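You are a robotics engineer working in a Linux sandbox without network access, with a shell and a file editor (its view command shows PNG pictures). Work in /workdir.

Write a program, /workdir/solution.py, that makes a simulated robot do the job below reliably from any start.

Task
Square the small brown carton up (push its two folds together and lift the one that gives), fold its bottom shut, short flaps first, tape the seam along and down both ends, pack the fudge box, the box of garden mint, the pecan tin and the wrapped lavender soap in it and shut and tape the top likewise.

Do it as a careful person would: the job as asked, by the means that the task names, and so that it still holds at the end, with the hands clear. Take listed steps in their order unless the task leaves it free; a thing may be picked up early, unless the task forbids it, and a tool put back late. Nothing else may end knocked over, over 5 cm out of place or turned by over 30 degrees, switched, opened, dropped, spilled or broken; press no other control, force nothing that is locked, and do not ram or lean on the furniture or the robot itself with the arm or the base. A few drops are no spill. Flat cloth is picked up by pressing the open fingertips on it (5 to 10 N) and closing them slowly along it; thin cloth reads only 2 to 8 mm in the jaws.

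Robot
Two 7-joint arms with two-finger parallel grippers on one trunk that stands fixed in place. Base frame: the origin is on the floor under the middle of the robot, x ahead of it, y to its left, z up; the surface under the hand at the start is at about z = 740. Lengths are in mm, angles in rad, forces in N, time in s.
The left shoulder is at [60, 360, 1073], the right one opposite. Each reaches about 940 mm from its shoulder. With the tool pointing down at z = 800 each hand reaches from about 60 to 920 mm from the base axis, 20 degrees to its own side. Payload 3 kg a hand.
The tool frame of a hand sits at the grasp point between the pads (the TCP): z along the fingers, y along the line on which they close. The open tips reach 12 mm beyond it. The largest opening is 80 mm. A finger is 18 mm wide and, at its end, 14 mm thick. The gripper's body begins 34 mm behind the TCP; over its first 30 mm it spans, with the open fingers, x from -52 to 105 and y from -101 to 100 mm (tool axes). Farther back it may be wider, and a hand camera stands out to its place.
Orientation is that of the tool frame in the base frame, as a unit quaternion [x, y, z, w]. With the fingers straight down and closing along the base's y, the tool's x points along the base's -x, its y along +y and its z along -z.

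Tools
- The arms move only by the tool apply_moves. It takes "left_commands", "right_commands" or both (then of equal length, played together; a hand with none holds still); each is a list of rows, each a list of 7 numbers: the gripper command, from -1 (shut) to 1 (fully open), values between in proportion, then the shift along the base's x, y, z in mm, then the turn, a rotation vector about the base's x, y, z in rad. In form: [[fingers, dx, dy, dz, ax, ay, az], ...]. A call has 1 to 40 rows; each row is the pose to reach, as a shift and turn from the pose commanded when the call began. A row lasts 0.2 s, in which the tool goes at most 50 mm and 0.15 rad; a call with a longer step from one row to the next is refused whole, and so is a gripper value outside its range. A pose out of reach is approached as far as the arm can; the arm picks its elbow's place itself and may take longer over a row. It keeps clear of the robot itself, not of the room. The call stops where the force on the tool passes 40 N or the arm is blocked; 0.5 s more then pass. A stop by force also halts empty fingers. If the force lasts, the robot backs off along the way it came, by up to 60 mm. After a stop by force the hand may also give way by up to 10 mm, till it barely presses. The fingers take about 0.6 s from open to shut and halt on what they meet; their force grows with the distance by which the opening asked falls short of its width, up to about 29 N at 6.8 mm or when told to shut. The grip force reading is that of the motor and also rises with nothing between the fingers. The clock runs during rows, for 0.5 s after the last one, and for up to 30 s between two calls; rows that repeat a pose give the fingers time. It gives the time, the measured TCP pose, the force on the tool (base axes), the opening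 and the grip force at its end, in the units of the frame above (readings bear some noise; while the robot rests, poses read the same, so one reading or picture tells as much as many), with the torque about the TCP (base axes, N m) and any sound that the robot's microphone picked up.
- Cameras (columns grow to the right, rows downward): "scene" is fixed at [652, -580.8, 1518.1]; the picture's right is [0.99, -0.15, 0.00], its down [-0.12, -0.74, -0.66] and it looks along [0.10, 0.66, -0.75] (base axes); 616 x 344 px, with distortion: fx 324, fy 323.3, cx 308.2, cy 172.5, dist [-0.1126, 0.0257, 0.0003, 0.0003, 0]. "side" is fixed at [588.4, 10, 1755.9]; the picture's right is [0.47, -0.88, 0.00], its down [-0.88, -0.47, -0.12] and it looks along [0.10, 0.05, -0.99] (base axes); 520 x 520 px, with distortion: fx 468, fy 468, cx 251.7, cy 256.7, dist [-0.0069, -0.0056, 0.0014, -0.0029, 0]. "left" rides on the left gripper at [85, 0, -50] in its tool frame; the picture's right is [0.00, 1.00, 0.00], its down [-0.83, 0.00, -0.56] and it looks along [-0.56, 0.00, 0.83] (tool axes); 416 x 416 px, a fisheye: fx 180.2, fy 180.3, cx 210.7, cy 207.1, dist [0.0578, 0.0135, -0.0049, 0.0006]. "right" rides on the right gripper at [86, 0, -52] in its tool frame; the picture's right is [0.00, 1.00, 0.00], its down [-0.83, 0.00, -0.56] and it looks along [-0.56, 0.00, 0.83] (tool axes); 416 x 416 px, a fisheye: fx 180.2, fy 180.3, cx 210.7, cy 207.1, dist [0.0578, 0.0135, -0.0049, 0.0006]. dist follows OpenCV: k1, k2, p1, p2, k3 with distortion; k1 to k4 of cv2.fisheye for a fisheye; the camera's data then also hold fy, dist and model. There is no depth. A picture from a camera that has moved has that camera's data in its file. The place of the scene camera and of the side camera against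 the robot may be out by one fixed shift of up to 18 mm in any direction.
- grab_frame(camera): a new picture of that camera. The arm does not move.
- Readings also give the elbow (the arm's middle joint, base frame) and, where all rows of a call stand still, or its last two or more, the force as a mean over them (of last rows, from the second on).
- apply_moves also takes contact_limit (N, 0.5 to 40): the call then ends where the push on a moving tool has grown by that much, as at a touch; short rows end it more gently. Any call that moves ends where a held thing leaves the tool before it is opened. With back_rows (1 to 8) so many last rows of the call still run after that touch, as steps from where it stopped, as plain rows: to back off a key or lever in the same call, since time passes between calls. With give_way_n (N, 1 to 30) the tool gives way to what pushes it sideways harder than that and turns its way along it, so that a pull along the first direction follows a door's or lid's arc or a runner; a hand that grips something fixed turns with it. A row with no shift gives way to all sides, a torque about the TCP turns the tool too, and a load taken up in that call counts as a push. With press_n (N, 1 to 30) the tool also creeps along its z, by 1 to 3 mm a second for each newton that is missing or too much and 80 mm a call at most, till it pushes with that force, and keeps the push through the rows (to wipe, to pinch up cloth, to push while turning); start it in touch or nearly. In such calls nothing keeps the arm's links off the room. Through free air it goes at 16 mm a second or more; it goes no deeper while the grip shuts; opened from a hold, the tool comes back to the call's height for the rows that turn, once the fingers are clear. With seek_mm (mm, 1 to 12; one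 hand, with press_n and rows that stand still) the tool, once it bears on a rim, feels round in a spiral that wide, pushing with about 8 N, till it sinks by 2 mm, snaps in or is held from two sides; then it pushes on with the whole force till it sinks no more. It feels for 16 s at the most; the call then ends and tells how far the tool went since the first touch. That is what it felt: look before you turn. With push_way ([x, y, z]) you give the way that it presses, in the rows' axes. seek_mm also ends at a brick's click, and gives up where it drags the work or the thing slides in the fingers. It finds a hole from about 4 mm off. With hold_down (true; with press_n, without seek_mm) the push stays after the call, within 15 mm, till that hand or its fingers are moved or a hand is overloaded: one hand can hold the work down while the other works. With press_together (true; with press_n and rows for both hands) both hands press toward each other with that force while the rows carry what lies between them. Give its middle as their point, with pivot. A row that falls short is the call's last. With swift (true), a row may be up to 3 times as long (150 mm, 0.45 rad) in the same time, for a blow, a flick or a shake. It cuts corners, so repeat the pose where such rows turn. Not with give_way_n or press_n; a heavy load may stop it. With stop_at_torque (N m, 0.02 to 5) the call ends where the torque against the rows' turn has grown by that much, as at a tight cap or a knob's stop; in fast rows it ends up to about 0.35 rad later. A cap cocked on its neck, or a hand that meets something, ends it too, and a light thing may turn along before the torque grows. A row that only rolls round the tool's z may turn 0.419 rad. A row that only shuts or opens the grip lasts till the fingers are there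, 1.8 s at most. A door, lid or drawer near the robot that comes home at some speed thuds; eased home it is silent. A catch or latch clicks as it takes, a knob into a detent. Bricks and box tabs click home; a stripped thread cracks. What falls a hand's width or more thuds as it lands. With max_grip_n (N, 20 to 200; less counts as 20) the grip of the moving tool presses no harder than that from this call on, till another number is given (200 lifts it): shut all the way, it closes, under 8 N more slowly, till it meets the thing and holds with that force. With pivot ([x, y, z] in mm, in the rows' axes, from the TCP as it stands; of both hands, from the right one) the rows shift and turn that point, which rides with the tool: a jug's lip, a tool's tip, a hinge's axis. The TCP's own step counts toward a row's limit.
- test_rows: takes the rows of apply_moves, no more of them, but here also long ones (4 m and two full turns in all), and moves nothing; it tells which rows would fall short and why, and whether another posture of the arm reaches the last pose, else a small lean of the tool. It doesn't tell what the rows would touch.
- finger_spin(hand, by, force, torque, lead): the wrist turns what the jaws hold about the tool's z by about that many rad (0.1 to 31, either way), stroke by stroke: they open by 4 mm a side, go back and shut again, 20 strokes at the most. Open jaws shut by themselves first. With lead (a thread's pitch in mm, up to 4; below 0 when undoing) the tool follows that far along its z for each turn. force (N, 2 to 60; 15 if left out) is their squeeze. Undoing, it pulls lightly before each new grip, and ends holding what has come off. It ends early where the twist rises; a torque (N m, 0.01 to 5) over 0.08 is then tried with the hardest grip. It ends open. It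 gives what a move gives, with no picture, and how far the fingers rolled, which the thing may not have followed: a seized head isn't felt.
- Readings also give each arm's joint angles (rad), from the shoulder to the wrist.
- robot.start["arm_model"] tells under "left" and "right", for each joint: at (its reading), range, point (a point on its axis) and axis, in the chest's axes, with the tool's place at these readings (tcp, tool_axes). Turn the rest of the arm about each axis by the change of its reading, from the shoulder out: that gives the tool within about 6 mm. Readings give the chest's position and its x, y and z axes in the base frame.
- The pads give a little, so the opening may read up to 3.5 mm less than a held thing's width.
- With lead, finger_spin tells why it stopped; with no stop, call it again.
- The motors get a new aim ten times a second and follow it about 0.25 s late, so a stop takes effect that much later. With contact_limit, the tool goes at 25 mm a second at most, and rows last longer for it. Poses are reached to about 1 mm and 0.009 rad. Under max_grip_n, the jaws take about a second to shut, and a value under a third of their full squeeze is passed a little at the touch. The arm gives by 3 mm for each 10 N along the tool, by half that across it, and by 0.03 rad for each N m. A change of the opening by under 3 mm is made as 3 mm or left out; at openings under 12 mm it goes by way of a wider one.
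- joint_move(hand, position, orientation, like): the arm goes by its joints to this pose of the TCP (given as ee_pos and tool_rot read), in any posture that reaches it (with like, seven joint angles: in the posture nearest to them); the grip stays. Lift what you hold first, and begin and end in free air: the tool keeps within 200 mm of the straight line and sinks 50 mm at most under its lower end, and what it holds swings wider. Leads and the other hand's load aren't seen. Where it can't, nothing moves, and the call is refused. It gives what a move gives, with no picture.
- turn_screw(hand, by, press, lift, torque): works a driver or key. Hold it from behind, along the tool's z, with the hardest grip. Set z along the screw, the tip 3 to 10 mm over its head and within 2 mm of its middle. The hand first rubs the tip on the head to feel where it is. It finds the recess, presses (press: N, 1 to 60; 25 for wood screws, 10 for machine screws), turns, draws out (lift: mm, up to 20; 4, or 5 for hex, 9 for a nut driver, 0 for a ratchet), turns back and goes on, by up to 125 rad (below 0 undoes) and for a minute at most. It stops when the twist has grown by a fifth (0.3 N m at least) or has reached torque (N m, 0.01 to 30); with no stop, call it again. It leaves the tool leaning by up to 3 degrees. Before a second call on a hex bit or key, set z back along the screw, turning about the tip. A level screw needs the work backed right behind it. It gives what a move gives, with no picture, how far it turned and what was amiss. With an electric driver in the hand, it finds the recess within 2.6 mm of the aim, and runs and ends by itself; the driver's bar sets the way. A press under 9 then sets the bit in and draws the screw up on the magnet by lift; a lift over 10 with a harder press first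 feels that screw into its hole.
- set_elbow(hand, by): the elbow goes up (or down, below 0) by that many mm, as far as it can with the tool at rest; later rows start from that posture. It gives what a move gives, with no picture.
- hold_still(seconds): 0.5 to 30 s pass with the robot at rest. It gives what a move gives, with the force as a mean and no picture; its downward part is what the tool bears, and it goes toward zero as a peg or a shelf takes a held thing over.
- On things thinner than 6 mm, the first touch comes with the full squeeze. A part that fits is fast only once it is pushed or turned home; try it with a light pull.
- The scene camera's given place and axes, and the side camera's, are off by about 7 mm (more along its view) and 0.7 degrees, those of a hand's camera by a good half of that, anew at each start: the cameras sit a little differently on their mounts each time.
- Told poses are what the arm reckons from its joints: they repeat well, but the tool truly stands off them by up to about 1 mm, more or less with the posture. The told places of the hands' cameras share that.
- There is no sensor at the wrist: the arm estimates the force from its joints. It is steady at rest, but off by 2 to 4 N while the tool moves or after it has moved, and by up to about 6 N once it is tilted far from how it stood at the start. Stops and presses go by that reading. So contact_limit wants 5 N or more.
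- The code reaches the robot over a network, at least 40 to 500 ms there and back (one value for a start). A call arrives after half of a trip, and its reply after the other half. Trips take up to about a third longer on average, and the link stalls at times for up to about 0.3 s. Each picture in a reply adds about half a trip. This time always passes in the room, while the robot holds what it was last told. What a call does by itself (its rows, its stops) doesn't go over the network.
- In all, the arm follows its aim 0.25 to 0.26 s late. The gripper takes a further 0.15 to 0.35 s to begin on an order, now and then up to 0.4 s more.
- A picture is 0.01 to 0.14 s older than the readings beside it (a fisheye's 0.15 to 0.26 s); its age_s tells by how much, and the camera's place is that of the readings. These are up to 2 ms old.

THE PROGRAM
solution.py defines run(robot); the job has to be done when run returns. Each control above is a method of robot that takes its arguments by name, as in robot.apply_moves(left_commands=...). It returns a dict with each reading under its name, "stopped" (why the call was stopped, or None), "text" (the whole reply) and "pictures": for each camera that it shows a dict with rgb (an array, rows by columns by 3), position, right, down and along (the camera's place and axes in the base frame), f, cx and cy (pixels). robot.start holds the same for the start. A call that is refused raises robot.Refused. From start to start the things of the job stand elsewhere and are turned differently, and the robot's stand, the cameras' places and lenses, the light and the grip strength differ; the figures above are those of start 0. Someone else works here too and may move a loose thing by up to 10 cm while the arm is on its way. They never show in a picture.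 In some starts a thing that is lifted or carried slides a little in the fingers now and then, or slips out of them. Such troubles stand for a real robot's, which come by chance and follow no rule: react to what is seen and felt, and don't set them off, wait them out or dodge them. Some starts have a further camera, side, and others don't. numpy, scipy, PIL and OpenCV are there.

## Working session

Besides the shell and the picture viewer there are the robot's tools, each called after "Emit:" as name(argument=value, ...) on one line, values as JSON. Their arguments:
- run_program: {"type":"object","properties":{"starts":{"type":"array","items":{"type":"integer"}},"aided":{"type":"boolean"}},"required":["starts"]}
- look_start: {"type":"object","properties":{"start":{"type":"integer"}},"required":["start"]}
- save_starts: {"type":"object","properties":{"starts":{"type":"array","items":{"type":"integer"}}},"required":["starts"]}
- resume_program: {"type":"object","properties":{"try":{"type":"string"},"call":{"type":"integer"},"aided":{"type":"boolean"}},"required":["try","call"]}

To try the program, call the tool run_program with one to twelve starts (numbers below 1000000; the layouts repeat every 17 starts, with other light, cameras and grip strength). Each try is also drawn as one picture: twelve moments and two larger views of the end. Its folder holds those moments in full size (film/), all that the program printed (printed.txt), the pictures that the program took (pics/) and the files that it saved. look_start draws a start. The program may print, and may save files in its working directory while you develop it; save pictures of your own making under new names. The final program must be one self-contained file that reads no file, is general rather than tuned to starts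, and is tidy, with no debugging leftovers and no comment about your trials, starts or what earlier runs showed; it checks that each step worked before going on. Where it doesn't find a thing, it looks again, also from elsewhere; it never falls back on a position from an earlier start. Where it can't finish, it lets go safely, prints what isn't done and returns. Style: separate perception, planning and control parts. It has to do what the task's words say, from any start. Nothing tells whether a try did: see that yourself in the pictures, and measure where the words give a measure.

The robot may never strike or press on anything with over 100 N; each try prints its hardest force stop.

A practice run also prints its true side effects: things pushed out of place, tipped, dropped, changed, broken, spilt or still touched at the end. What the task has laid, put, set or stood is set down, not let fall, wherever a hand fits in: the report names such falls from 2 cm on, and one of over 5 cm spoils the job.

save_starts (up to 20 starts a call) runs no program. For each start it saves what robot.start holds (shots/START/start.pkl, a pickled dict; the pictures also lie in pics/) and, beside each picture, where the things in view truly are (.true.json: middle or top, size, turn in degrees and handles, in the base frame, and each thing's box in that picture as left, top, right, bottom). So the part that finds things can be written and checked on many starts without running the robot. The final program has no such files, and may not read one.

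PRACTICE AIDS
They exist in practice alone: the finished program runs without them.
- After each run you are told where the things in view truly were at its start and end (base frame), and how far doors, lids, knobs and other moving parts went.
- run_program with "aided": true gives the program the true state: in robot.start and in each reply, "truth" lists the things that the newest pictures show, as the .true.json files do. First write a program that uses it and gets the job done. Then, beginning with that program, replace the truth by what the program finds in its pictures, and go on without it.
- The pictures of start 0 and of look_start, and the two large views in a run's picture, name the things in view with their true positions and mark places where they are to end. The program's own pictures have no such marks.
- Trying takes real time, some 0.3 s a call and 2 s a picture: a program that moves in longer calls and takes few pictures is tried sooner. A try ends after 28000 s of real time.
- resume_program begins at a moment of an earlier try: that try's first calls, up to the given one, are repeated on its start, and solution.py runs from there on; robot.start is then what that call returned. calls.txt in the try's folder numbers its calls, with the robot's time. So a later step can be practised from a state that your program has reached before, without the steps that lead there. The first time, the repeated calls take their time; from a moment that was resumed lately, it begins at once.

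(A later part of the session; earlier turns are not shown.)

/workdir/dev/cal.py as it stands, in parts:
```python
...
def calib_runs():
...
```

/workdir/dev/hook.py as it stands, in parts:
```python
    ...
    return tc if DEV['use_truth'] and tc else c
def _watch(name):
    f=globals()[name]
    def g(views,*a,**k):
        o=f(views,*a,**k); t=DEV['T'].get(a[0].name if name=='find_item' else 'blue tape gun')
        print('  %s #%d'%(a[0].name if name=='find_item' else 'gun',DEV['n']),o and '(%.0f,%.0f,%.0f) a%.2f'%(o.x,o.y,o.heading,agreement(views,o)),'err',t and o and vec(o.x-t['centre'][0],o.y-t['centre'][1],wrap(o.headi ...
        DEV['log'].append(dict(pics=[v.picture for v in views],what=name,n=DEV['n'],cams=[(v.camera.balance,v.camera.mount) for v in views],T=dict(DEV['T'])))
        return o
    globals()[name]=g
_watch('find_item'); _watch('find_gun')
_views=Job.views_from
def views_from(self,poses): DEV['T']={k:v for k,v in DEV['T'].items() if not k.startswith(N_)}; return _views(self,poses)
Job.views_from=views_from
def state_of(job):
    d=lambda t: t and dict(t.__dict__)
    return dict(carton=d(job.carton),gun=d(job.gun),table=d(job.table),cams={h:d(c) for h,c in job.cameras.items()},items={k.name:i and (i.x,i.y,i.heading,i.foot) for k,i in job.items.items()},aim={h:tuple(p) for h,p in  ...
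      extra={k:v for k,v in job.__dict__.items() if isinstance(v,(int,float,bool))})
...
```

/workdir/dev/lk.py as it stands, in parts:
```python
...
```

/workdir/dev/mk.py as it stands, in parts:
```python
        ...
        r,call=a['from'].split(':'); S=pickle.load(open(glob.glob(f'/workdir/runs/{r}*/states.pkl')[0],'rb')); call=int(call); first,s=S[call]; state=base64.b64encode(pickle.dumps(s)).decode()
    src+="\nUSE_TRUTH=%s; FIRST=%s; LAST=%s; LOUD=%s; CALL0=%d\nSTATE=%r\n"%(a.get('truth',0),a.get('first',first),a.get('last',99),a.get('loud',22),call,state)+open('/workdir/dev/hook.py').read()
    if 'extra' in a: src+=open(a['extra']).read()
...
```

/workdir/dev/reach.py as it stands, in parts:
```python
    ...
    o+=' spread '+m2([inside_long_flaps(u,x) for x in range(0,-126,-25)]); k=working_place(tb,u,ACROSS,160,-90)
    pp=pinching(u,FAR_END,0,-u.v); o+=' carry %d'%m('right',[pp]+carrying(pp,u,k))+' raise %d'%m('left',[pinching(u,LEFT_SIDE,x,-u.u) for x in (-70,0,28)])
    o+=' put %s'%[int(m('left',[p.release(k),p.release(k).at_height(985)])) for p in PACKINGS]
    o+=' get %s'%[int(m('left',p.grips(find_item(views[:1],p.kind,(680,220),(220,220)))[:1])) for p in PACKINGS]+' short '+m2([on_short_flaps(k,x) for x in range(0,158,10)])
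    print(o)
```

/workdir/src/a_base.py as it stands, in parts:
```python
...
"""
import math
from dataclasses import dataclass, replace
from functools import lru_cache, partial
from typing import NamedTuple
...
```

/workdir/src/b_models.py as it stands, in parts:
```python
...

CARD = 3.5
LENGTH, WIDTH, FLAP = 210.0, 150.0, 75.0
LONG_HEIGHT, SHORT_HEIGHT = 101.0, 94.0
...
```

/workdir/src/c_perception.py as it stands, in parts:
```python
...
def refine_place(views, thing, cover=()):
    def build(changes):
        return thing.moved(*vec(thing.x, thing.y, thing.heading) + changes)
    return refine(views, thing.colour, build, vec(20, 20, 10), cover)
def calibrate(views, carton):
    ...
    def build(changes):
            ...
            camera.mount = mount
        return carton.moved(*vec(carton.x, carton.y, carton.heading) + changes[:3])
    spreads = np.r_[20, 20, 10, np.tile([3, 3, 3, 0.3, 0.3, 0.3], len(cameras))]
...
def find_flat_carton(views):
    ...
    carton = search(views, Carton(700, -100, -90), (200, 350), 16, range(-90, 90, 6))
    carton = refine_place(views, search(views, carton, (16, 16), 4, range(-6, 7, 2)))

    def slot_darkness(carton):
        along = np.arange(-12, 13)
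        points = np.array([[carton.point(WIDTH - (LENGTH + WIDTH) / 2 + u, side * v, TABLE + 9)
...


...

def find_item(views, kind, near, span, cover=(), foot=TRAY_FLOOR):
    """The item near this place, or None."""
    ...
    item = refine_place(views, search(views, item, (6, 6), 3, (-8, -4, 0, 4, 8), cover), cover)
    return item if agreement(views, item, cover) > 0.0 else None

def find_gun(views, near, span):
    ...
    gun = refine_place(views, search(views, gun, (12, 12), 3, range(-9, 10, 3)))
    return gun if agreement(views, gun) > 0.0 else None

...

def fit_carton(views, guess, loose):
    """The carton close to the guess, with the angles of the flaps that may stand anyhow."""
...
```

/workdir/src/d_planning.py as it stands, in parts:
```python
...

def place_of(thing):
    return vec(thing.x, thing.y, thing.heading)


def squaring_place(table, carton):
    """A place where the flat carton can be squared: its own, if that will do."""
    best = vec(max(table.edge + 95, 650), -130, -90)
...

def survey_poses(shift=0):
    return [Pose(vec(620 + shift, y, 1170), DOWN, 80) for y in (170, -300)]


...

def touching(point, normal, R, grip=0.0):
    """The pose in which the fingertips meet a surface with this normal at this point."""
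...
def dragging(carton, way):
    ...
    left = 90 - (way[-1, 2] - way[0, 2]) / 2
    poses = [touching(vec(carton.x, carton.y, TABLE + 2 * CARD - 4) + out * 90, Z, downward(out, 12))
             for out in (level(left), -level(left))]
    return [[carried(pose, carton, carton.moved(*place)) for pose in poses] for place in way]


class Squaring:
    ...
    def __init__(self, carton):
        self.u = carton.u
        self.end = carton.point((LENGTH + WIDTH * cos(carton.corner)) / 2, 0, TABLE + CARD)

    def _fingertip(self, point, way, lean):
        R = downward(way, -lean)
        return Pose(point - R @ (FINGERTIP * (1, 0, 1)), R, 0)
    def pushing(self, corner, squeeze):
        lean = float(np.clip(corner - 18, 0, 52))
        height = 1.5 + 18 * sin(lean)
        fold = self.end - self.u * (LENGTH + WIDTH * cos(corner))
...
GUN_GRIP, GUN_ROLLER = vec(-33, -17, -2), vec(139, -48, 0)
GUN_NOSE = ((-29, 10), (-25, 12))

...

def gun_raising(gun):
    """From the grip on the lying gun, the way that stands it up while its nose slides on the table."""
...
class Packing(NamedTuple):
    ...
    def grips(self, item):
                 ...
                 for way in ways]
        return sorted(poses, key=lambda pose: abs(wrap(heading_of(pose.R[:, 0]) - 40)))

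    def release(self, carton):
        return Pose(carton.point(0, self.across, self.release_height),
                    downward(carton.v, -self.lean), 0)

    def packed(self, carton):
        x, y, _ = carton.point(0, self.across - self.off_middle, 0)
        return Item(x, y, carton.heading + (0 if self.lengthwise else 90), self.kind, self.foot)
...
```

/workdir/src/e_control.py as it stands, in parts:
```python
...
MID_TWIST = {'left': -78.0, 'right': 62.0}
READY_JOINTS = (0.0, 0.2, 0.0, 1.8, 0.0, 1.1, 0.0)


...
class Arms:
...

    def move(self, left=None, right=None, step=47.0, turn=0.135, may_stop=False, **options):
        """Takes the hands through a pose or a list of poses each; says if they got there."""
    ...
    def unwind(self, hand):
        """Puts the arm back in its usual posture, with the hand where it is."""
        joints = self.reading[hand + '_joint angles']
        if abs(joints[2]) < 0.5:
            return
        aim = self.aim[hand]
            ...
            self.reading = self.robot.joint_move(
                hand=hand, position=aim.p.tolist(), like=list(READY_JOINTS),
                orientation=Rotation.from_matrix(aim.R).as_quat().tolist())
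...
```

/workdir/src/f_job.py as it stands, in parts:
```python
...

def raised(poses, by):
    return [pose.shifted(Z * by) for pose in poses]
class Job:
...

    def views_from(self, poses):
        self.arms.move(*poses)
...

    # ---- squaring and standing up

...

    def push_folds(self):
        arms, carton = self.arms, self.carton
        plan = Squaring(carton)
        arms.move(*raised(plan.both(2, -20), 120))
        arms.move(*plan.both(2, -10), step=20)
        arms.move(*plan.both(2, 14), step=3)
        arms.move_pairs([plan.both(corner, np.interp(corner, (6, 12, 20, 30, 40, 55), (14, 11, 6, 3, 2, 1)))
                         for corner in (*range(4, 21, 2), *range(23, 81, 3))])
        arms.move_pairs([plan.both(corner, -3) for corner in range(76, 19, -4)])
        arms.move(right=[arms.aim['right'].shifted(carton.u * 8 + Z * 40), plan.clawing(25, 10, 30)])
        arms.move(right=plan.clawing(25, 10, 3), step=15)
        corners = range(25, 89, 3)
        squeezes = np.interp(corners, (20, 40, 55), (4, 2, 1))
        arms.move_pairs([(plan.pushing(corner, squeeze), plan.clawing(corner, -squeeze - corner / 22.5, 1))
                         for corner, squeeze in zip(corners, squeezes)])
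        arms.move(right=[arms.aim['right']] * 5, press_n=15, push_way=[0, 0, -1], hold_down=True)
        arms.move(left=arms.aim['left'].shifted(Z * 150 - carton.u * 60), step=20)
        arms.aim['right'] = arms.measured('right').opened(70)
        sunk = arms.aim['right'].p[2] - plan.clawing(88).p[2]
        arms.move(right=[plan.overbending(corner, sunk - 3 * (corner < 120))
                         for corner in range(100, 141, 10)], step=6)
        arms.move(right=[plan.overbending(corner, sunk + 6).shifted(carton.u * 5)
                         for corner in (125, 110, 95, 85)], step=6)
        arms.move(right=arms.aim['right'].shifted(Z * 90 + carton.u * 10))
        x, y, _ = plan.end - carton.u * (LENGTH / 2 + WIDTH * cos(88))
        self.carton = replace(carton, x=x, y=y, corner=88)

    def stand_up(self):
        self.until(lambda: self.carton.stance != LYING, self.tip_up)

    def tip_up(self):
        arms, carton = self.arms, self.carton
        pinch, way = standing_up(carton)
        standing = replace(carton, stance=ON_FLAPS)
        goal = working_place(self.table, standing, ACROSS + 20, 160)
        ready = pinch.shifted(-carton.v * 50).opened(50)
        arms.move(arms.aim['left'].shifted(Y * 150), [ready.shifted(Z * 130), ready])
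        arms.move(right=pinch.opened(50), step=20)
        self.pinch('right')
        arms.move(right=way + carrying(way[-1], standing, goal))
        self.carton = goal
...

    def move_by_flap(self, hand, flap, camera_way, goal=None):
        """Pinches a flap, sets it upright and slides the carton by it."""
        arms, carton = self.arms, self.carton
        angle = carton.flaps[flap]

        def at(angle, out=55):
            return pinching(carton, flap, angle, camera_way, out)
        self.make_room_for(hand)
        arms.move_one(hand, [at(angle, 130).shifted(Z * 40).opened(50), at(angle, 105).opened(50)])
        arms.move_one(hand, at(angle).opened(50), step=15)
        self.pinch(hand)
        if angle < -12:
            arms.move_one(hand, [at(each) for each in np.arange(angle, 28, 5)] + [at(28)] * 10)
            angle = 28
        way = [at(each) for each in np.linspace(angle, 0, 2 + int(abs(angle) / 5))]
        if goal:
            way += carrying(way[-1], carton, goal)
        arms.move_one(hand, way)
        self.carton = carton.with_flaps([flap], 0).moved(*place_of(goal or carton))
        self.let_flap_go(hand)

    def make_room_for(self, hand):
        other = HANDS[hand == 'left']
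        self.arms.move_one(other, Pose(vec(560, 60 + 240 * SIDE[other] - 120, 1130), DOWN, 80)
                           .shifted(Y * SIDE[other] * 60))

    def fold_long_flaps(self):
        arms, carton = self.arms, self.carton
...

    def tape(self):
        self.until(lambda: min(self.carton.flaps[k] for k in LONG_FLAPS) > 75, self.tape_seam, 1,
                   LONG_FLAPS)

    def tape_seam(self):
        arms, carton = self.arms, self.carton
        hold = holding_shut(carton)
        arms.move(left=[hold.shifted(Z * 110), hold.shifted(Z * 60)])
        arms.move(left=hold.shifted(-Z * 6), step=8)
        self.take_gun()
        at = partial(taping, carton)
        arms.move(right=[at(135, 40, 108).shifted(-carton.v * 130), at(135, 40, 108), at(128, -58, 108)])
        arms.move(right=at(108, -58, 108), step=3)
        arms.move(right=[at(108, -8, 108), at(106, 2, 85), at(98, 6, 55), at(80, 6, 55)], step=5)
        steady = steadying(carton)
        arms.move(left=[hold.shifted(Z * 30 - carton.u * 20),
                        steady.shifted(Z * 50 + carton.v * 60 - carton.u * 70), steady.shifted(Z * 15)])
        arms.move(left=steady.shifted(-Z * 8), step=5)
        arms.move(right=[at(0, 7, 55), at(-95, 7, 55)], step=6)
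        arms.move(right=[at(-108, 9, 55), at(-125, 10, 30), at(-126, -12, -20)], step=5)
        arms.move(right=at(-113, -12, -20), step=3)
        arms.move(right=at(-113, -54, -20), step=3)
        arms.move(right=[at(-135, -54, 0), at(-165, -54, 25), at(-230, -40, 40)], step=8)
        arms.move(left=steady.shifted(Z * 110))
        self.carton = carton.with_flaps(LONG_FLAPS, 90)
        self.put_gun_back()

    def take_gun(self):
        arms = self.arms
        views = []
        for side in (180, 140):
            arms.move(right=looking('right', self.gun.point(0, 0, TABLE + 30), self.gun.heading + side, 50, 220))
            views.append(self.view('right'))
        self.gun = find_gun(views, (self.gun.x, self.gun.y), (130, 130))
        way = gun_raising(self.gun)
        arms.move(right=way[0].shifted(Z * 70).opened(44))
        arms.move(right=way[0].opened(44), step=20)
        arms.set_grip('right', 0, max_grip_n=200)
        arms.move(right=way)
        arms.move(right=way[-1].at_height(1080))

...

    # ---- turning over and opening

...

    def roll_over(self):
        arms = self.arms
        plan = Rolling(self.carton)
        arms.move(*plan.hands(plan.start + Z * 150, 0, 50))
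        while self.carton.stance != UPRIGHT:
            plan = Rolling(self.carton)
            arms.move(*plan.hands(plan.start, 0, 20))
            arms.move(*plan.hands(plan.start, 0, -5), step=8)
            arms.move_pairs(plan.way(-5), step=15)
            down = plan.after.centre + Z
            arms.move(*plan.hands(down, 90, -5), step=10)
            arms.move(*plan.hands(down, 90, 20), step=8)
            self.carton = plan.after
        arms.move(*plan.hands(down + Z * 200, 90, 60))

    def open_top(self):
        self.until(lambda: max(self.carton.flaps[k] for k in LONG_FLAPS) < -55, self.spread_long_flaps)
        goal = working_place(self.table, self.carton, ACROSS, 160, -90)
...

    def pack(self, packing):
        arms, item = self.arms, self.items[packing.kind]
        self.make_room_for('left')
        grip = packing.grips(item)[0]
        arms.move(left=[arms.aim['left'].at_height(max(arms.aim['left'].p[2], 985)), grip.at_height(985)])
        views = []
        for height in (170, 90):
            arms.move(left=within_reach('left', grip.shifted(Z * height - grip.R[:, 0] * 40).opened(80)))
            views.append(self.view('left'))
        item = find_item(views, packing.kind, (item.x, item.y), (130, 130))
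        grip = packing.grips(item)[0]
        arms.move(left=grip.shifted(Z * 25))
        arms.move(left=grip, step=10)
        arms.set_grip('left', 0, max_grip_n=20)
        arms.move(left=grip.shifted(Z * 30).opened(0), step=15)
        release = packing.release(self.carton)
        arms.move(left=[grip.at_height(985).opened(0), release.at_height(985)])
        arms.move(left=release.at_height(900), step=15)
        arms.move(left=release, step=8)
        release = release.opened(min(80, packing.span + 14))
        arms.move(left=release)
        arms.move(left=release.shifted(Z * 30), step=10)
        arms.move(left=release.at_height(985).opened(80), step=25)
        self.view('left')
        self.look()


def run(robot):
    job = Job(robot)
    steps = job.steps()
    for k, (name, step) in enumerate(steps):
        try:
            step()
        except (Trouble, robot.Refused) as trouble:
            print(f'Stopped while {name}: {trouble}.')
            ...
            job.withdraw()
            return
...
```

View /workdir/v/a.png

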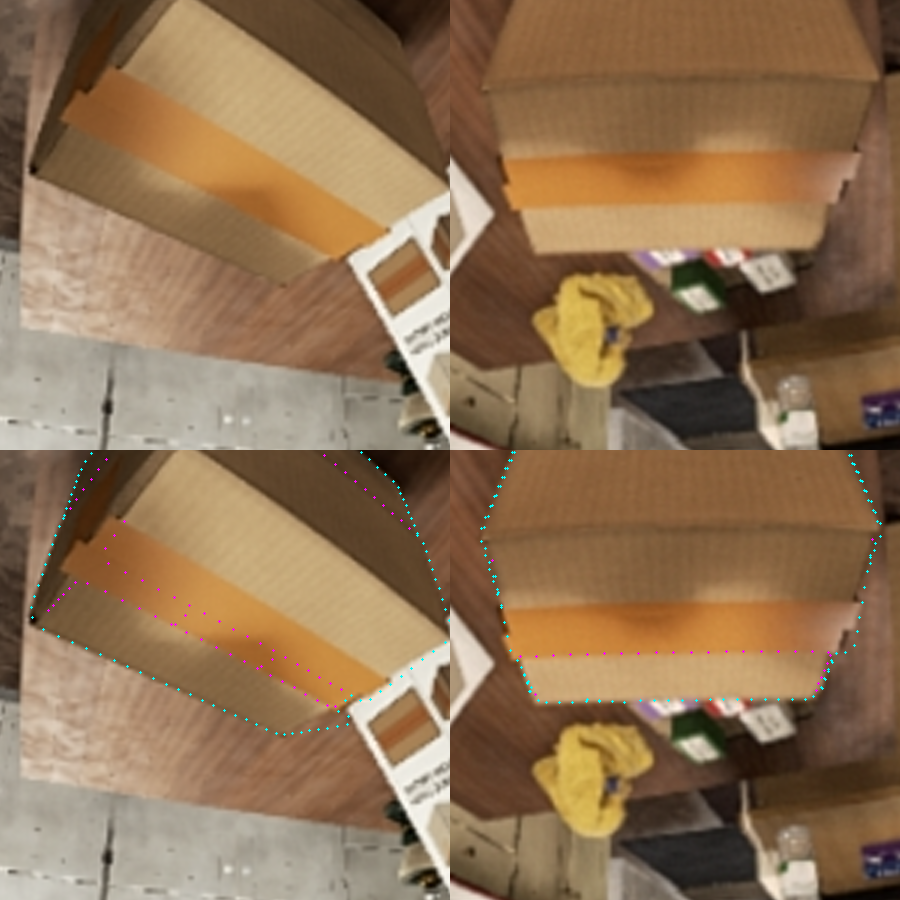

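```bash
cd /workdir; python - <<'E'
def sub(p,pairs):
    s=open(p).read()
    for a,b in pairs:
        assert s.count(a)==1,(p,a,s.count(a))
        s=s.replace(a,b)
    open(p,'w').write(s)
p='src/c_perception.py'; s=open(p).read()
s=s[:s.index('def fit_carton')]+'''def with_corner(carton, corner):
    """The lying carton opened to another angle, with the same wall resting where it did."""
    x, y, _ = carton.point(WIDTH / 2 * (cos(corner) - cos(carton.corner)), 0, 0)
    return replace(carton, x=x, y=y, corner=corner)


def fit_carton(views, guess, loose):
    """The carton close to the guess, with the angles of the flaps that may stand anyhow."""
    carton = search(views, guess, (20, 20), 5, range(-9, 10, 3))
    if carton.stance == LYING:
        carton = max((with_corner(carton, corner) for corner in (carton.corner, *range(2, 120, 6))),
                     key=partial(agreement, views))
    carton = refine_place(views, carton)
    for flap in loose:
        carton = scan_flap(views, carton, flap)

    def build(changes):
        return replace(carton.moved(*place_of(carton) + changes[:3]),
                       corner=carton.corner + changes[3], flaps=tuple(carton.flaps + changes[4:8]),
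                       other_flaps=tuple(carton.other_flaps + changes[8:]))
    spreads = np.r_[10, 10, 5, 3, [5 if flap in loose else 1 for flap in range(4)], [1] * 4]
    return refine(views, 'card', build, spreads, reaches=(4, 3, 2, 1.5))


def find_carton(views, guesses, loose):
    """The carton at or near one of the guesses, the likeliest of them first; or None."""
    fits = [fit_carton(views, guesses[0], loose)]
    if agreement(views, fits[0]) > 0.66:
        return fits[0]
    if guesses[0].stance == LYING:
        guesses = [replace(guesses[0], corner=corner) for corner in (2, 22, 40, 60, 86)]
    rough = [search(views, guess, (156, 156), 12, range(-50, 51, 10)) for guess in guesses]
    rough = [search(views, each, (12, 12), 4, (-4, 0, 4)) for each in rough]
    rough.sort(key=partial(agreement, views), reverse=True)
    fits += [fit_carton(views, guess, loose) for guess in rough[:3]]
    best = max(fits, key=partial(agreement, views))
    return best if agreement(views, best) > 0.55 else None


def tape_shares(views, carton):
    """On what share of the seam and of its run down each end the pictures show tape."""
    top, u = carton.top, carton.u
    seam = [top + u * along for along in range(-95, 96, 10)]
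    ends = [[top + side * u * (LENGTH / 2 + CARD) - Z * down for down in range(12, 41, 4)]
            for side in (1, -1)]
    shares = []
    for points, normal in zip((seam, *ends), (Z, u, -u)):
        points = np.array(points)[:, None] + carton.v * vec(-8, 8, -48, 48)[:, None]
        taped = np.zeros(len(points), bool)
        for view in views:
            if unit(view.eye - points.mean((0, 1))) @ normal > 0.15:
                red, _, blue = np.moveaxis(np.log(sample(view.rgb, view.project(points)) + 3), -1, 0)
                warmth = red - blue
                taped |= warmth[:, :2].min(1) - warmth[:, 2:].mean(1) > 0.15
        shares.append(taped.mean())
    return shares
'''
open(p,'w').write(s)
sub(p,[("return thing.moved(*vec(thing.x, thing.y, thing.heading) + changes)","return thing.moved(*place_of(thing) + changes)"),
("return carton.moved(*vec(carton.x, carton.y, carton.heading) + changes[:3])","return carton.moved(*place_of(carton) + changes[:3])"),
("return item if agreement(views, item, cover) > 0.0 else None","return item if agreement(views, item, cover) > 0.45 else None"),
("return gun if agreement(views, gun) > 0.0 else None","return gun if agreement(views, gun) > 0.25 else None"),
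("def find_item(views, kind, near, span, cover=(), foot=TRAY_FLOOR):","def find_item(kind, views, near, span, cover=(), foot=TRAY_FLOOR):"),
("""    carton = refine_place(views, search(views, carton, (16, 16), 4, range(-6, 7, 2)))
""","""    carton = refine_place(views, search(views, carton, (16, 16), 4, range(-6, 7, 2)))
    if agreement(views, carton) < 0.5:
        return None
"""),
])
sub('src/b_models.py',[('''CARD = 3.5
''','''def place_of(thing):
    return vec(thing.x, thing.y, thing.heading)


CARD = 3.5
''')])
sub('src/d_planning.py',[('''def place_of(thing):
    return vec(thing.x, thing.y, thing.heading)


''',''),
('''def survey_poses(shift=0):
    return [Pose(vec(620 + shift, y, 1170), DOWN, 80) for y in (170, -300)]
''','''SURVEY_SHIFTS = (vec(0, 0, 0), vec(70, -60, -30), vec(-90, 60, 0))


def surveying(hand, shift):
    return Pose(vec(620, 170 if hand == 'left' else -300, 1170) + shift, DOWN, 80)


def parked(hand):
    return Pose(vec(560, 240 if hand == 'left' else -360, 1130), DOWN, 80)
'''),
('''def touching(point''','''def tape_watching_poses(carton):
    """One camera on the near end and the seam, the other on the far end and the seam."""
    return [looking('left', carton.top - carton.u * 80, carton.heading + 130, 170, 200),
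            looking('right', carton.top + carton.u * 90, carton.heading - 50, 170, 170)]


def touching(point'''),
('''    poses = [touching(vec(carton.x, carton.y, TABLE + 2 * CARD - 4) + out * 90, Z, downward(out, 12))
             for out in (level(left), -level(left))]
    return [[carried(pose, carton, carton.moved(*place)) for pose in poses] for place in way]
''','''    for nearer in range(0, 81, 20):
        middle = vec(carton.x - nearer, carton.y, TABLE + 2 * CARD - 4)
        poses = [touching(middle + out * (90 - nearer / 4), Z, downward(out, 12 + nearer / 8))
                 for out in (level(left), -level(left))]
        if min(map(spare_reach, HANDS, poses)) > 15:
            break
    return [[carried(pose, carton, carton.moved(*place)) for pose in poses] for place in way]
'''),
("height = 1.5 + 18 * sin(lean)","height = 1.5 + 18 * sin(lean) + min(lean / 6, 3)"),
('''        return sorted(poses, key=lambda pose: abs(wrap(heading_of(pose.R[:, 0]) - 40)))
''','''        return sorted(poses, key=lambda pose: abs(wrap(heading_of(pose.R[:, 0]) - 40))
                      + 20 * max(0, 15 - spare_reach('left', pose)))

    def close_looks(self, item):
        grip = self.grips(item)[0].opened(80)
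        return [within_reach('left', grip.shifted(Z * height - grip.R[:, 0] * 40))
                for height in (170, 90)]
'''),
('''def gun_raising(gun):''','''def gun_close_looks(gun):
    return [looking('right', gun.point(0, 0, TABLE + 30), gun.heading + side, 50, 220)
            for side in (180, 140)]


def gun_raising(gun):'''),
])
sub('src/e_control.py',[('''READY_JOINTS = (0.0, 0.2, 0.0, 1.8, 0.0, 1.1, 0.0)
''','''USUAL_JOINTS = {'left': [-0.1, 0.0, 0.6, 2.0, 0.4, 0.8, -0.9],
                'right': [0.8, -0.3, -0.7, 2.2, 0.2, 0.9, -1.2]}
'''),
('''        joints = self.reading[hand + '_joint angles']
        if abs(joints[2]) < 0.5:
''','''        if -0.4 < self.reading[hand + '_joint angles'][2] * SIDE[hand] < 1.1:
'''),("like=list(READY_JOINTS)","like=USUAL_JOINTS[hand]"),
('''    def move(self, left''','''    def holds(self, hand):
        return self.aim[hand].grip == 0 and self.width(hand) > 12

    def move(self, left''')])
p='src/f_job.py'; s=open(p).read()
a=s.index("    def views_from"); b=s.index("    # ---- squaring and standing up")
s=s[:a]+'''    def view_from(self, hand, pose):
        self.arms.move_one(hand, pose)
        return self.view(hand)

    def views_from(self, poses):
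        self.arms.move(*poses)
        return [self.view(hand) for hand in HANDS]

    def look(self, *others, loose=range(4)):
        """Finds the carton anew: where it should be, or else as it was or may have become."""
        for side in (110, 140, 85):
            views = self.views_from(watching_poses(self.carton, side))
            found = find_carton(views, [self.carton, *others], loose)
            if found:
                self.carton = found
                for hand in HANDS:
                    self.arms.unwind(hand)
                return
        raise Trouble('the carton is not to be seen')

    def seek(self, name, hand, find):
        """Looks for a thing from high up, from one place after another."""
        for shift in SURVEY_SHIFTS:
            pose = surveying(hand, shift)
            found = find([self.view_from(hand, pose)], pose.p + X * 60, (260, 260))
            if found:
                return found
        raise Trouble(f'the {name} is not to be seen')

    def locate(self, name, hand, find, thing, close_looks):
        """Finds a thing from close by; where it is gone from its last place, seeks it first."""
        for _ in range(3):
            views = [self.view_from(hand, pose) for pose in close_looks(thing)]
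            found = find(views, place_of(thing), (120, 120))
            if found and math.dist(place_of(found)[:2], place_of(thing)[:2]) < 40:
                return found
            thing = found or self.seek(name, hand, find)
        raise Trouble(f'the {name} is not to be seen from close by')

    def attempt(self, act):
        try:
            act()
        except Trouble as trouble:
            print(f'Starting the step anew: {trouble}.')
            self.withdraw()

    def until(self, done, act, tries=3, loose=range(4)):
        """Does something to the carton and looks at it, until it is as wanted."""
        for _ in range(tries):
            if done():
                return
            before = self.carton
            self.attempt(act)
            self.look(before, loose=loose)
        if not done():
            raise Trouble('the carton does not come out as it should')

    @contextmanager
    def squeezing(self):
        """Parts the hands if anything goes wrong while the carton is between them."""
        try:
            yield
        except Trouble:
            left, right = map(self.arms.aim.get, HANDS)
            apart = unit(at_height(left.p - right.p, 0)) * 60
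            self.arms.move(left.shifted(apart + Z * 25), right.shifted(Z * 25 - apart),
                           step=15, may_stop=True)
            raise

    def withdraw(self):
        """Sets down what the hands hold, opens them a little and draws them back and up."""
        arms = self.arms
        for hand in filter(arms.holds, HANDS):
            arms.move_one(hand, arms.aim[hand].at_height(TABLE + 20), contact_limit=8, may_stop=True)
        poses = [arms.measured(hand) for hand in HANDS]
        poses = [pose.opened(min(80, pose.grip + 14)) for pose in poses]
        arms.move(*poses, may_stop=True)
        poses = [pose.shifted(-pose.R[:, 2] * 40) for pose in poses]
        arms.move(*poses, step=15, may_stop=True)
        arms.move(*[within_reach(hand, pose.at_height(max(pose.p[2], 1050)))
                    for hand, pose in zip(HANDS, poses)], step=25, may_stop=True)

    def make_room_for(self, hand):
        other = HANDS[hand == 'left']
        self.arms.move_one(other, parked(other))

    # ---- finding the things

    def survey(self):
        views = self.find_carton_and_calibrate()
        self.table = Table(views, self.carton)
        self.gun = (find_gun(views[1:], (700, -420), (200, 200))
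                    or self.seek('tape gun', 'right', find_gun))
        for kind in KINDS:
            self.items[kind] = (find_item(kind, views[:1], (680, 220), (220, 220))
                                or self.seek(kind.name, 'left', partial(find_item, kind)))

    def find_carton_and_calibrate(self):
        for shift in SURVEY_SHIFTS:
            self.cameras = {}
            views = self.views_from([surveying(hand, shift) for hand in HANDS])
            carton = find_flat_carton(views)
            if carton:
                close = [view for poses in calibration_poses(carton) for view in self.views_from(poses)]
                self.carton = calibrate(views + close, carton)
                if all(agreement([view], self.carton) > 0.5 for view in views + close):
                    return views
        raise Trouble('the flat carton is not to be seen')

'''+s[b:]
a=s.index("    def push_folds"); b=s.index("    def stand_up")
s=s[:a]+'''    def push_folds(self):
        plan = Squaring(self.carton)
        self.arms.move(*raised(plan.both(2, -20), 120))
        self.arms.move(*plan.both(2, -10), step=20)
        self.carton = plan.squared
        with self.squeezing():
            self.break_creases(plan)
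            self.open_tube(plan)
        self.overbend(plan)

    def break_creases(self, plan):
        """Pushes the folds together while one is lifted, then lets the tube sink partway back."""
        arms = self.arms
        arms.move(*plan.both(2, 14), step=3)
        corners = (*range(4, 21, 2), *range(23, 81, 3))
        squeezes = np.interp(corners, (6, 12, 20, 30, 40, 55), (14, 11, 6, 3, 2, 1))
        arms.move_pairs(list(map(plan.both, corners, squeezes)))
        arms.move_pairs([plan.both(corner, -3) for corner in range(76, 19, -4)])

    def open_tube(self, plan):
        """Opens the tube to a right angle with the right hand over its fold, and holds it down."""
        arms = self.arms
        arms.move(right=[arms.aim['right'].shifted(plan.u * 8 + Z * 40), plan.clawing(25, 10, 30)])
        arms.move(right=plan.clawing(25, 10, 3), step=15)
        corners = range(25, 89, 3)
        squeezes = np.interp(corners, (20, 40, 55), (4, 2, 1))
        arms.move_pairs([(plan.pushing(corner, squeeze), plan.clawing(corner, -squeeze - corner / 22.5, 1))
                         for corner, squeeze in zip(corners, squeezes)])
        arms.move(right=[arms.aim['right']] * 5, press_n=15, push_way=[0, 0, -1], hold_down=True)
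        arms.move(left=arms.aim['left'].shifted(Z * 150 - plan.u * 60), step=20)

    def overbend(self, plan):
        """Leans the tube well past square, so that it springs back to square."""
        arms = self.arms
        arms.aim['right'] = arms.measured('right').opened(70)
        sunk = arms.aim['right'].p[2] - plan.clawing(88).p[2]
        arms.move(right=[plan.overbending(corner, sunk - 3 * (corner < 120))
                         for corner in (100, 110, 120, 130, 136)], step=6)
        arms.move(right=[plan.overbending(corner, sunk + 6).shifted(plan.u * 5)
                         for corner in (125, 110, 95, 85)], step=6)
        arms.move(right=arms.aim['right'].shifted(Z * 90 + plan.u * 10))

'''+s[b:]
a=s.index("    def make_room_for(self, hand):\n        other = HANDS[hand == 'left']\n        self.arms.move_one(other, Pose"); b=s.index("    def fold_long_flaps")
s=s[:a]+s[b:]
a=s.index("    def tape(self)"); b=s.index("    # ---- turning over and opening")
s=s[:a]+'''    def tape(self):
        for _ in range(3):
            self.attempt(self.tape_seam)
            if self.is_taped():
                return
            self.look(loose=LONG_FLAPS)
        raise Trouble('the tape does not lie along the seam and down both ends')

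    def is_taped(self):
        views = self.views_from(tape_watching_poses(self.carton))
        shut = fit_carton(views, self.carton.with_flaps(LONG_FLAPS, 90), ())
        if min(tape_shares(views, shut)) < 0.7:
            return False
        self.carton = shut
        self.look(loose=())
        return True

    def tape_seam(self):
        arms = self.arms
        hold = holding_shut(self.carton)
        arms.move(left=[hold.shifted(Z * 110), hold.shifted(Z * 60)])
        arms.move(left=hold.shifted(-Z * 6), step=8)
        self.take_gun()
        try:
            self.lay_tape(hold)
        finally:
            self.put_gun_back()

    def lay_tape(self, hold):
        """Up the far end, along the seam and down the near end; drawing away cuts the tape."""
        arms, carton = self.arms, self.carton
        at = partial(taping, carton)
        arms.move(right=[at(135, 40, 108).shifted(-carton.v * 130), at(135, 40, 108), at(128, -58, 108)])
        arms.move(right=at(108, -58, 108), step=3)
        arms.move(right=[at(108, -8, 108), at(106, 2, 85), at(98, 6, 55), at(80, 6, 55)], step=5)
        steady = steadying(carton)
        arms.move(left=[hold.shifted(Z * 30 - carton.u * 20),
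                        steady.shifted(Z * 50 + carton.v * 60 - carton.u * 70), steady.shifted(Z * 15)])
        arms.move(left=steady.shifted(-Z * 8), step=5)
        arms.move(right=[at(0, 7, 55), at(-95, 7, 55)], step=6)
        arms.move(right=[at(-108, 9, 55), at(-125, 10, 30), at(-126, -12, -20)], step=5)
        arms.move(right=at(-113, -12, -20), step=3)
        arms.move(right=at(-113, -54, -20), step=3)
        arms.move(right=[at(-135, -54, 0), at(-165, -54, 25), at(-225, -40, 45)], step=8)
        arms.move(steady.shifted(Z * 110 + carton.v * 60), at(-170, 60, 65))

    def take_gun(self):
        arms = self.arms
        self.gun = self.locate('tape gun', 'right', find_gun, self.gun, gun_close_looks)
        way = gun_raising(self.gun)
        arms.move(right=way[0].shifted(Z * 70).opened(44))
        arms.move(right=way[0].opened(44), step=20)
        arms.set_grip('right', 0, max_grip_n=200)
        if abs(arms.width('right') - GUN_HANDLE) > 4:
            raise Trouble("the gun's handle is not between the fingers")
        arms.move(right=way)
        arms.move(right=way[-1].at_height(1080))

    def put_gun_back(self):
        arms = self.arms
        if not arms.holds('right'):
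            return
        way = gun_raising(self.gun)[::-1]
        here = arms.aim['right']
        arms.move(right=here.at_height(max(here.p[2], self.carton.top[2] + 200)), step=20, may_stop=True)
        arms.move(right=[way[0].at_height(1080), *way])
        arms.set_grip('right', 44)
        arms.move(right=[way[-1].opened(44).shifted(Z * 120), way[-1].opened(80).at_height(1080)])

'''+s[b:]
a=s.index("    def roll_over"); b=s.index("    def open_top")
s=s[:a]+'''    def roll_over(self):
        arms = self.arms
        plan = Rolling(self.carton)
        arms.move(*plan.hands(plan.start + Z * 150, 0, 50))
        while self.carton.stance != UPRIGHT:
            plan = Rolling(self.carton)
            down = plan.after.centre + Z
            arms.move(*plan.hands(plan.start, 0, 20))
            with self.squeezing():
                arms.move(*plan.hands(plan.start, 0, -5), step=8)
                arms.move_pairs(plan.way(-5), step=15)
                arms.move(*plan.hands(down, 90, -5), step=10)
            arms.move(*plan.hands(down, 90, 20), step=8)
            self.carton = plan.after
        arms.move(*plan.hands(down + Z * 200, 90, 60))

'''+s[b:]
a=s.index("    def pack(self"); b=s.index("def run(robot)")
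s=s[:a]+'''    def pack(self, packing):
        for _ in range(4):
            self.attempt(partial(self.bring, packing))
            self.look()
            if self.is_packed(packing):
                return
        raise Trouble('it does not get into the carton')

    def is_packed(self, packing):
        self.make_room_for('left')
        item = packing.packed(self.carton)
        for side in (10, -40):
            view = self.view_from('left', looking('left', item.point(0, 0, item.foot), 90 + side, 30, 300))
            if find_item(item.kind, [view], place_of(item), (70, 70), self.carton.blocks(), item.foot):
                return True
        return False

    def bring(self, packing):
        arms = self.arms
        self.make_room_for('left')
        grip = self.pick_up(packing)
        try:
            self.put_in(packing)
        except Trouble:
            if arms.holds('left'):
                arms.move(left=[arms.aim['left'].at_height(CARRYING), grip.at_height(CARRYING),
                                grip.shifted(Z * 20)], step=30, may_stop=True)
            raise

    def pick_up(self, packing):
        arms, kind = self.arms, packing.kind
        arms.move(left=packing.close_looks(self.items[kind])[0].at_height(CARRYING + 40))
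        self.items[kind] = self.locate(kind.name, 'left', partial(find_item, kind), self.items[kind],
                                       packing.close_looks)
        grip = packing.grips(self.items[kind])[0]
        arms.move(left=grip.shifted(Z * 25))
        arms.move(left=grip, contact_limit=10)
        arms.set_grip('left', 0, max_grip_n=20)
        if not -6 < arms.width('left') - packing.span < 3:
            raise Trouble(f'the {kind.name} is not between the fingers')
        grip = grip.opened(0)
        arms.move(left=grip.shifted(Z * 30), step=15)
        return grip

    def put_in(self, packing):
        arms = self.arms
        release = packing.release(self.carton)
        arms.move(left=[arms.aim['left'].at_height(CARRYING), release.at_height(CARRYING)])
        arms.move(left=release.at_height(900), step=15)
        arms.move(left=release, step=8)
        release = release.opened(min(80, packing.span + 14))
        arms.move(left=release)
        arms.move(left=release.shifted(Z * 30), step=10)
        arms.move(left=release.at_height(CARRYING), step=25)


'''+s[b:]
s=s.replace('''        angle = carton.flaps[flap]

        def at''','''        angle = max(carton.flaps[flap], -55)

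        def at''').replace('''        arms.move_one(hand, [at(angle, 130).shifted(Z * 40).opened(50), at(angle, 105).opened(50)])
        arms.move_one(hand, at(angle).opened(50), step=15)
''','''        arms.move_one(hand, [at(angle, 130).shifted(Z * 40).opened(76), at(angle, 105).opened(76)])
        arms.move_one(hand, at(angle).opened(76), step=15)
''').replace('''def raised(poses, by):''','''CARRYING = 985.0


def raised(poses, by):''')
open(p,'w').write(s)
sub('src/a_base.py',[("import math\n","import math\nfrom contextlib import contextmanager\n")])
sub('src/d_planning.py',[('''        self.end = carton.point((LENGTH + WIDTH * cos(carton.corner)) / 2, 0, TABLE + CARD)
''','''        self.end = carton.point((LENGTH + WIDTH * cos(carton.corner)) / 2, 0, TABLE + CARD)
        x, y, _ = self.end - self.u * (LENGTH / 2 + WIDTH * cos(88))
        self.squared = replace(carton, x=x, y=y, corner=88)
'''),("GUN_NOSE = ","GUN_HANDLE = 22.0\nGUN_NOSE = ")])
p='dev/hook.py'; s=open(p).read()
a=s.index("def _watch"); b=s.index("_views=Job")
s=s[:a]+'''def _watch(name):
    f=globals()[name]
    def g(*a,**k):
        o=f(*a,**k); it=name=='find_item'; views=a[1] if it else a[0]; t=DEV['T'].get(a[0].name if it else 'blue tape gun')
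        print('  %s #%d'%(a[0].name[-8:] if it else 'gun',DEV['n']),o and '(%.0f,%.0f,%.0f) a%.2f'%(o.x,o.y,o.heading,agreement(views,o,a[4] if len(a)>4 else ())),'err',t and o and vec(o.x-t['centre'][0],o.y-t['centre'][1],wrap(o.heading-t['yaw'],90)),t and (t['centre'] if not o else '',t['foot_top_z'],t['tilt']))
        DEV['log'].append(dict(pics=[v.picture for v in views],what=name,kind=it and a[0].name,n=DEV['n'],cams=[(v.camera.balance,v.camera.mount) for v in views],T=dict(DEV['T'])))
        return o
    globals()[name]=g
_watch('find_item'); _watch('find_gun')
_tape=tape_shares
def tape_shares(views,c):
    o=_tape(views,c); print('  TAPE #%d'%DEV['n'],np.round(o,2).tolist(),say(c),'a%.2f'%agreement(views,c))
    DEV['log'].append(dict(pics=[v.picture for v in views],what='tape',carton=dict(c.__dict__),n=DEV['n'],cams=[(v.camera.balance,v.camera.mount) for v in views],T=dict(DEV['T'])))
    return o
'''+s[b:]
open(p,'w').write(s)
E
cd dev; sed -i 's/find_item(views\[:1\],p.kind,/find_item(p.kind,views[:1],/; s/for x in (-70,0,28)/for x in (-55,0,28)/' reach.py; python reach.py; cat cal.py
cat > reg.py <<'E'
from lk import *
import sys
for run in sys.argv[1:]:
  for L in looks(run):
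    if 'guesses' not in L or not L['truth']: continue
    V=views_of(L); G=[Carton(**g) for g in L['guesses']]; T=Carton(**L['truth']); t0=time.time(); c=find_carton(V,G,L['loose'])
    print(run,L['n'],say(c),c and 'a%.2f'%agreement(V,c),'|',say(T),'%.1fs'%(time.time()-t0))
E
python reg.py 068_start2 069_start2 068_start4
```

```text
from pv import *
import json
def calib_runs():
  for r in ['runs/065_start1']+sorted(glob.glob('runs/066_*')):
    T=json.load(open(r+'/truth.json')); fs=[f for f in sorted(glob.glob(r+'/pics/*.png')) if '/000_' not in f]
    cams={}; V=[]
    for f in fs:
        p=load(f); h=f[-8:]; V.append(View(p,cams.setdefault(h,Camera(p))))
    c=find_flat_carton(V[:2]); c=calibrate(V[:8],c)
    yield r,T,V,c,cams
068_start2 26 ying(646,-188,-88) c28 F[0, -1, 0, 0] a0.89 | ying(646,-188,-87) c27 F[0, 0, 0, 0] 3.0s
068_start2 43 ying(652,-220,-89) c86 F[2, -1, -3, 0] a0.81 | ying(651,-220,-88) c86 F[0, 0, 0, 0] 2.9s
068_start2 52 ying(655,-220,-89) c84 F[2, -8, -7, 0] a0.75 | ying(654,-221,-88) c85 F[0, 0, 0, 0] 2.7s
069_start2 34 ying(718,-118,-92) c36 F[1, 0, 0, 0] a0.82 | ying(717,-118,-91) c37 F[0, 0, 0, 1] 2.9s
069_start2 43 None None | ying(717,-118,-271) c37 F[1, 1, -2, 7] 2.9s
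069_start2 51 None None | ying(717,-118,-91) c37 F[0, 0, 0, 1] 2.9s
068_start4 19 ying(651,-130,-89) c3 F[0, 0, 0, 0] a0.97 | ying(650,-129,-89) c2 F[0, 0, 0, 0] 0.5s
068_start4 37 ying(655,-178,-90) c86 F[2, 0, 0, 0] a0.79 | ying(655,-178,-90) c86 F[0, 0, 0, 0] 2.8s
068_start4 45 ying(655,-178,-90) c85 F[-2, 1, -1, -4] a0.75 | ying(655,-177,-90) c86 F[0, 0, 0, 0] 1.1s
068_start4 56 laps(621,-108,-90) c85 F[0, 3, 0, 1] a0.71 | laps(622,-108,-90) c85 F[0, 0, 0, 0] 1.0s
068_start4 65 laps(623,-113,-90) c88 F[88, 91, 0, -2] a0.71 | laps(621,-112,-90) c88 F[90, 92, -1, -1] 0.9s
068_start4 77 laps(620,-126,-20) c87 F[88, 91, -2, -1] a0.75 | laps(619,-125,-20) c87 F[89, 92, -1, 0] 0.9s
068_start4 85 laps(620,-126,-20) c88 F[88, 91, 51, 49] a0.76 | laps(619,-125,-20) c88 F[89, 92, 50, 50] 0.5s
068_start4 118 laps(623,-125,-19) c88 F[88, 90, 83, 70] a0.82 | laps(621,-125,-19) c88 F[90, 92, 90, 90] 0.6sTraceback (most recent call last):
  File "/workdir/dev/reach.py", line 7, in <module>
    pics=[load(f'{r}/pics/{f}.png') for f in ('002_left','003_right')]; views=[View(p,Camera(p)) for p in pics]
          ~~~~^^^^^^^^^^^^^^^^^^^^^
  File "/workdir/dev/cam.py", line 4, in load
    p=json.load(open(path[:-4]+'.json')); p={k:(np.array(v,float) if isinstance(v,list) else v) for k,v in p.items()}
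                ~~~~^^^^^^^^^^^^^^^^^^^
FileNotFoundError: [Errno 2] No such file or directory: 'runs/064_start0/pics/002_left.json'
```

```bash
cd /workdir; python dev/reach.py; cd dev; python - <<'E'
import os; os.chdir('/workdir')
from cal import *
for r,T,V,c,cams in calib_runs(): print(r,[round(agreement([v],c),2) for v in V[:8]])
E
cd ..; python dev/mk.py truth=0
```

```text
0 [ 651 -130  -90] drag 27/114 sq 114/197 tip 54 short 92/150 long 47/202 hold 54 gun 107,93,pull0 tape 38 spread 45/192 carry 50 raise 7 put [74, 60, 50, 69] get [120, 75, 262, 185] short 70/185
1 [ 650 -180  -90] drag 7/179 sq 91/201 tip 65 short 94/159 long 21/222 hold 31 gun 56,35,pull40 tape 44 spread 17/213 carry 73 raise -30 put [62, 48, 38, 57] get [103, 81, 126, -5] short 62/200
2 [ 650 -160  -95] drag 74/192 sq 88/214 tip 111 short 144/209 long 87/267 hold 97 gun 164,135,pull0 tape 98 spread 83/257 carry 115 raise 34 put [121, 107, 98, 116] get [179, 345, 232, 278] short 123/243
3 [ 650 -110  -90] drag 83/134 sq 124/195 tip 99 short 133/196 long 89/249 hold 97 gun 151,138,pull0 tape 85 spread 86/238 carry 95 raise 43 put [111, 97, 88, 106] get [234, 214, 260, 119] short 112/231
4 [ 650 -130  -90] drag 71/182 sq 115/198 tip 108 short 144/209 long 90/266 hold 99 gun 167,135,pull0 tape 98 spread 86/256 carry 114 raise 38 put [121, 107, 98, 116] get [209, 187, 225, 86] short 123/243
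5 [650 -60 -85] drag 106/154 sq 156/173 tip 81 short 144/209 long 122/247 hold 128 gun 176,168,pull0 tape 95 spread 120/236 carry 93 raise 82 put [121, 107, 98, 116] get [155, 235, 270, 280] short 123/243
6 [ 650 -130  -90] drag 111/175 sq 115/198 tip 108 short 144/209 long 100/261 hold 109 gun 179,149,pull0 tape 98 spread 97/250 carry 108 raise 52 put [121, 107, 98, 116] get [311, 279, 353, 212] short 123/243
7 [ 650 -130  -90] drag 74/198 sq 115/198 tip 108 short 144/209 long 90/266 hold 99 gun 192,159,pull0 tape 98 spread 86/256 carry 114 raise 38 put [121, 107, 98, 116] get [224, 210, 225, 99] short 123/243
8 [ 650 -170  -95] drag 70/204 sq 83/215 tip 111 short 144/209 long 82/269 hold 92 gun 182,154,pull0 tape 98 spread 78/259 carry 118 raise 27 put [118, 104, 95, 113] get [175, 324, 186, 228] short 120/245
16 [ 650 -150  -90] drag 35/98 sq 106/199 tip 111 short 144/209 long 87/267 hold 97 gun 191,168,pull0 tape 98 spread 83/257 carry 115 raise 34 put [121, 107, 98, 116] get [186, 329, 193, 225] short 123/243
10 [ 650 -160  -90] drag 88/188 sq 101/200 tip 111 short 144/209 long 82/269 hold 92 gun 163,139,pull0 tape 98 spread 78/259 carry 118 raise 27 put [118, 104, 95, 113] get [130, 251, 254, 281] short 120/245Traceback (most recent call last):
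  File "<stdin>", line 2, in <module>
ModuleNotFoundError: No module named 'cal'
```

```bash
cd /workdir; python - <<'E'
p='src/f_job.py'; s=open(p).read()
a=s.index("    def move_by_flap"); b=s.index("    def fold_long_flaps")
s=s[:a]+'''    def move_by_flap(self, hand, flap, camera_way, goal=None):
        """Pinches a flap and sets it upright; with a goal, slides the carton there by it."""
        arms, carton = self.arms, self.carton
        angle = max(carton.flaps[flap], -55)

        def at(angle, out=55):
            return pinching(carton, flap, angle, camera_way, out).shifted(camera_way * (0 if goal else 55))
        self.make_room_for(hand)
        arms.move_one(hand, [at(angle, 130).shifted(Z * 40).opened(76), at(angle, 105).opened(76)])
        arms.move_one(hand, at(angle).opened(76), step=15)
        self.pinch(hand)
        if angle < -12:
            arms.move_one(hand, [at(each) for each in np.arange(angle, 28, 5)] + [at(28)] * 10)
            angle = 28
        way = [at(each) for each in np.linspace(angle, 0, 2 + int(abs(angle) / 5))]
        if goal:
            way += carrying(way[-1], carton, goal)
        arms.move_one(hand, way)
        self.carton = carton.with_flaps([flap], 0).moved(*place_of(goal or carton))
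        self.let_flap_go(hand)

'''+s[b:]
open(p,'w').write(s)
E
sed -i 's/\[pinching(u,LEFT_SIDE,x,-u.u) for/[pinching(u,LEFT_SIDE,x,-u.u).shifted(-u.u*55) for/' dev/reach.py; python dev/reach.py | head -2; PYTHONPATH=dev python - <<'E'
from cal import *
for r,T,V,c,cams in calib_runs(): print(r,[round(agreement([v],c),2) for v in V[:8]])
E
python dev/mk.py truth=0
```

```text
0 [ 651 -130  -90] drag 27/114 sq 114/197 tip 54 short 92/150 long 47/202 hold 54 gun 107,93,pull0 tape 38 spread 45/192 carry 50 raise 58 put [74, 60, 50, 69] get [120, 75, 262, 185] short 70/185
1 [ 650 -180  -90] drag 7/179 sq 91/201 tip 65 short 94/159 long 21/222 hold 31 gun 56,35,pull40 tape 44 spread 17/213 carry 73 raise 18 put [62, 48, 38, 57] get [103, 81, 126, -5] short 62/200
Traceback (most recent call last):
  File "<stdin>", line 1, in <module>
  File "/workdir/dev/cal.py", line 1, in <module>
    from pv import *
  File "/workdir/dev/pv.py", line 4, in <module>
    from cam import load; from PIL import Image; import tr
    ^^^^^^^^^^^^^^^^^^^^
  File "/workdir/dev/cam.py", line 1, in <module>
    import json, numpy as np, cv2
ModuleNotFoundError: No module named 'cv2'
```

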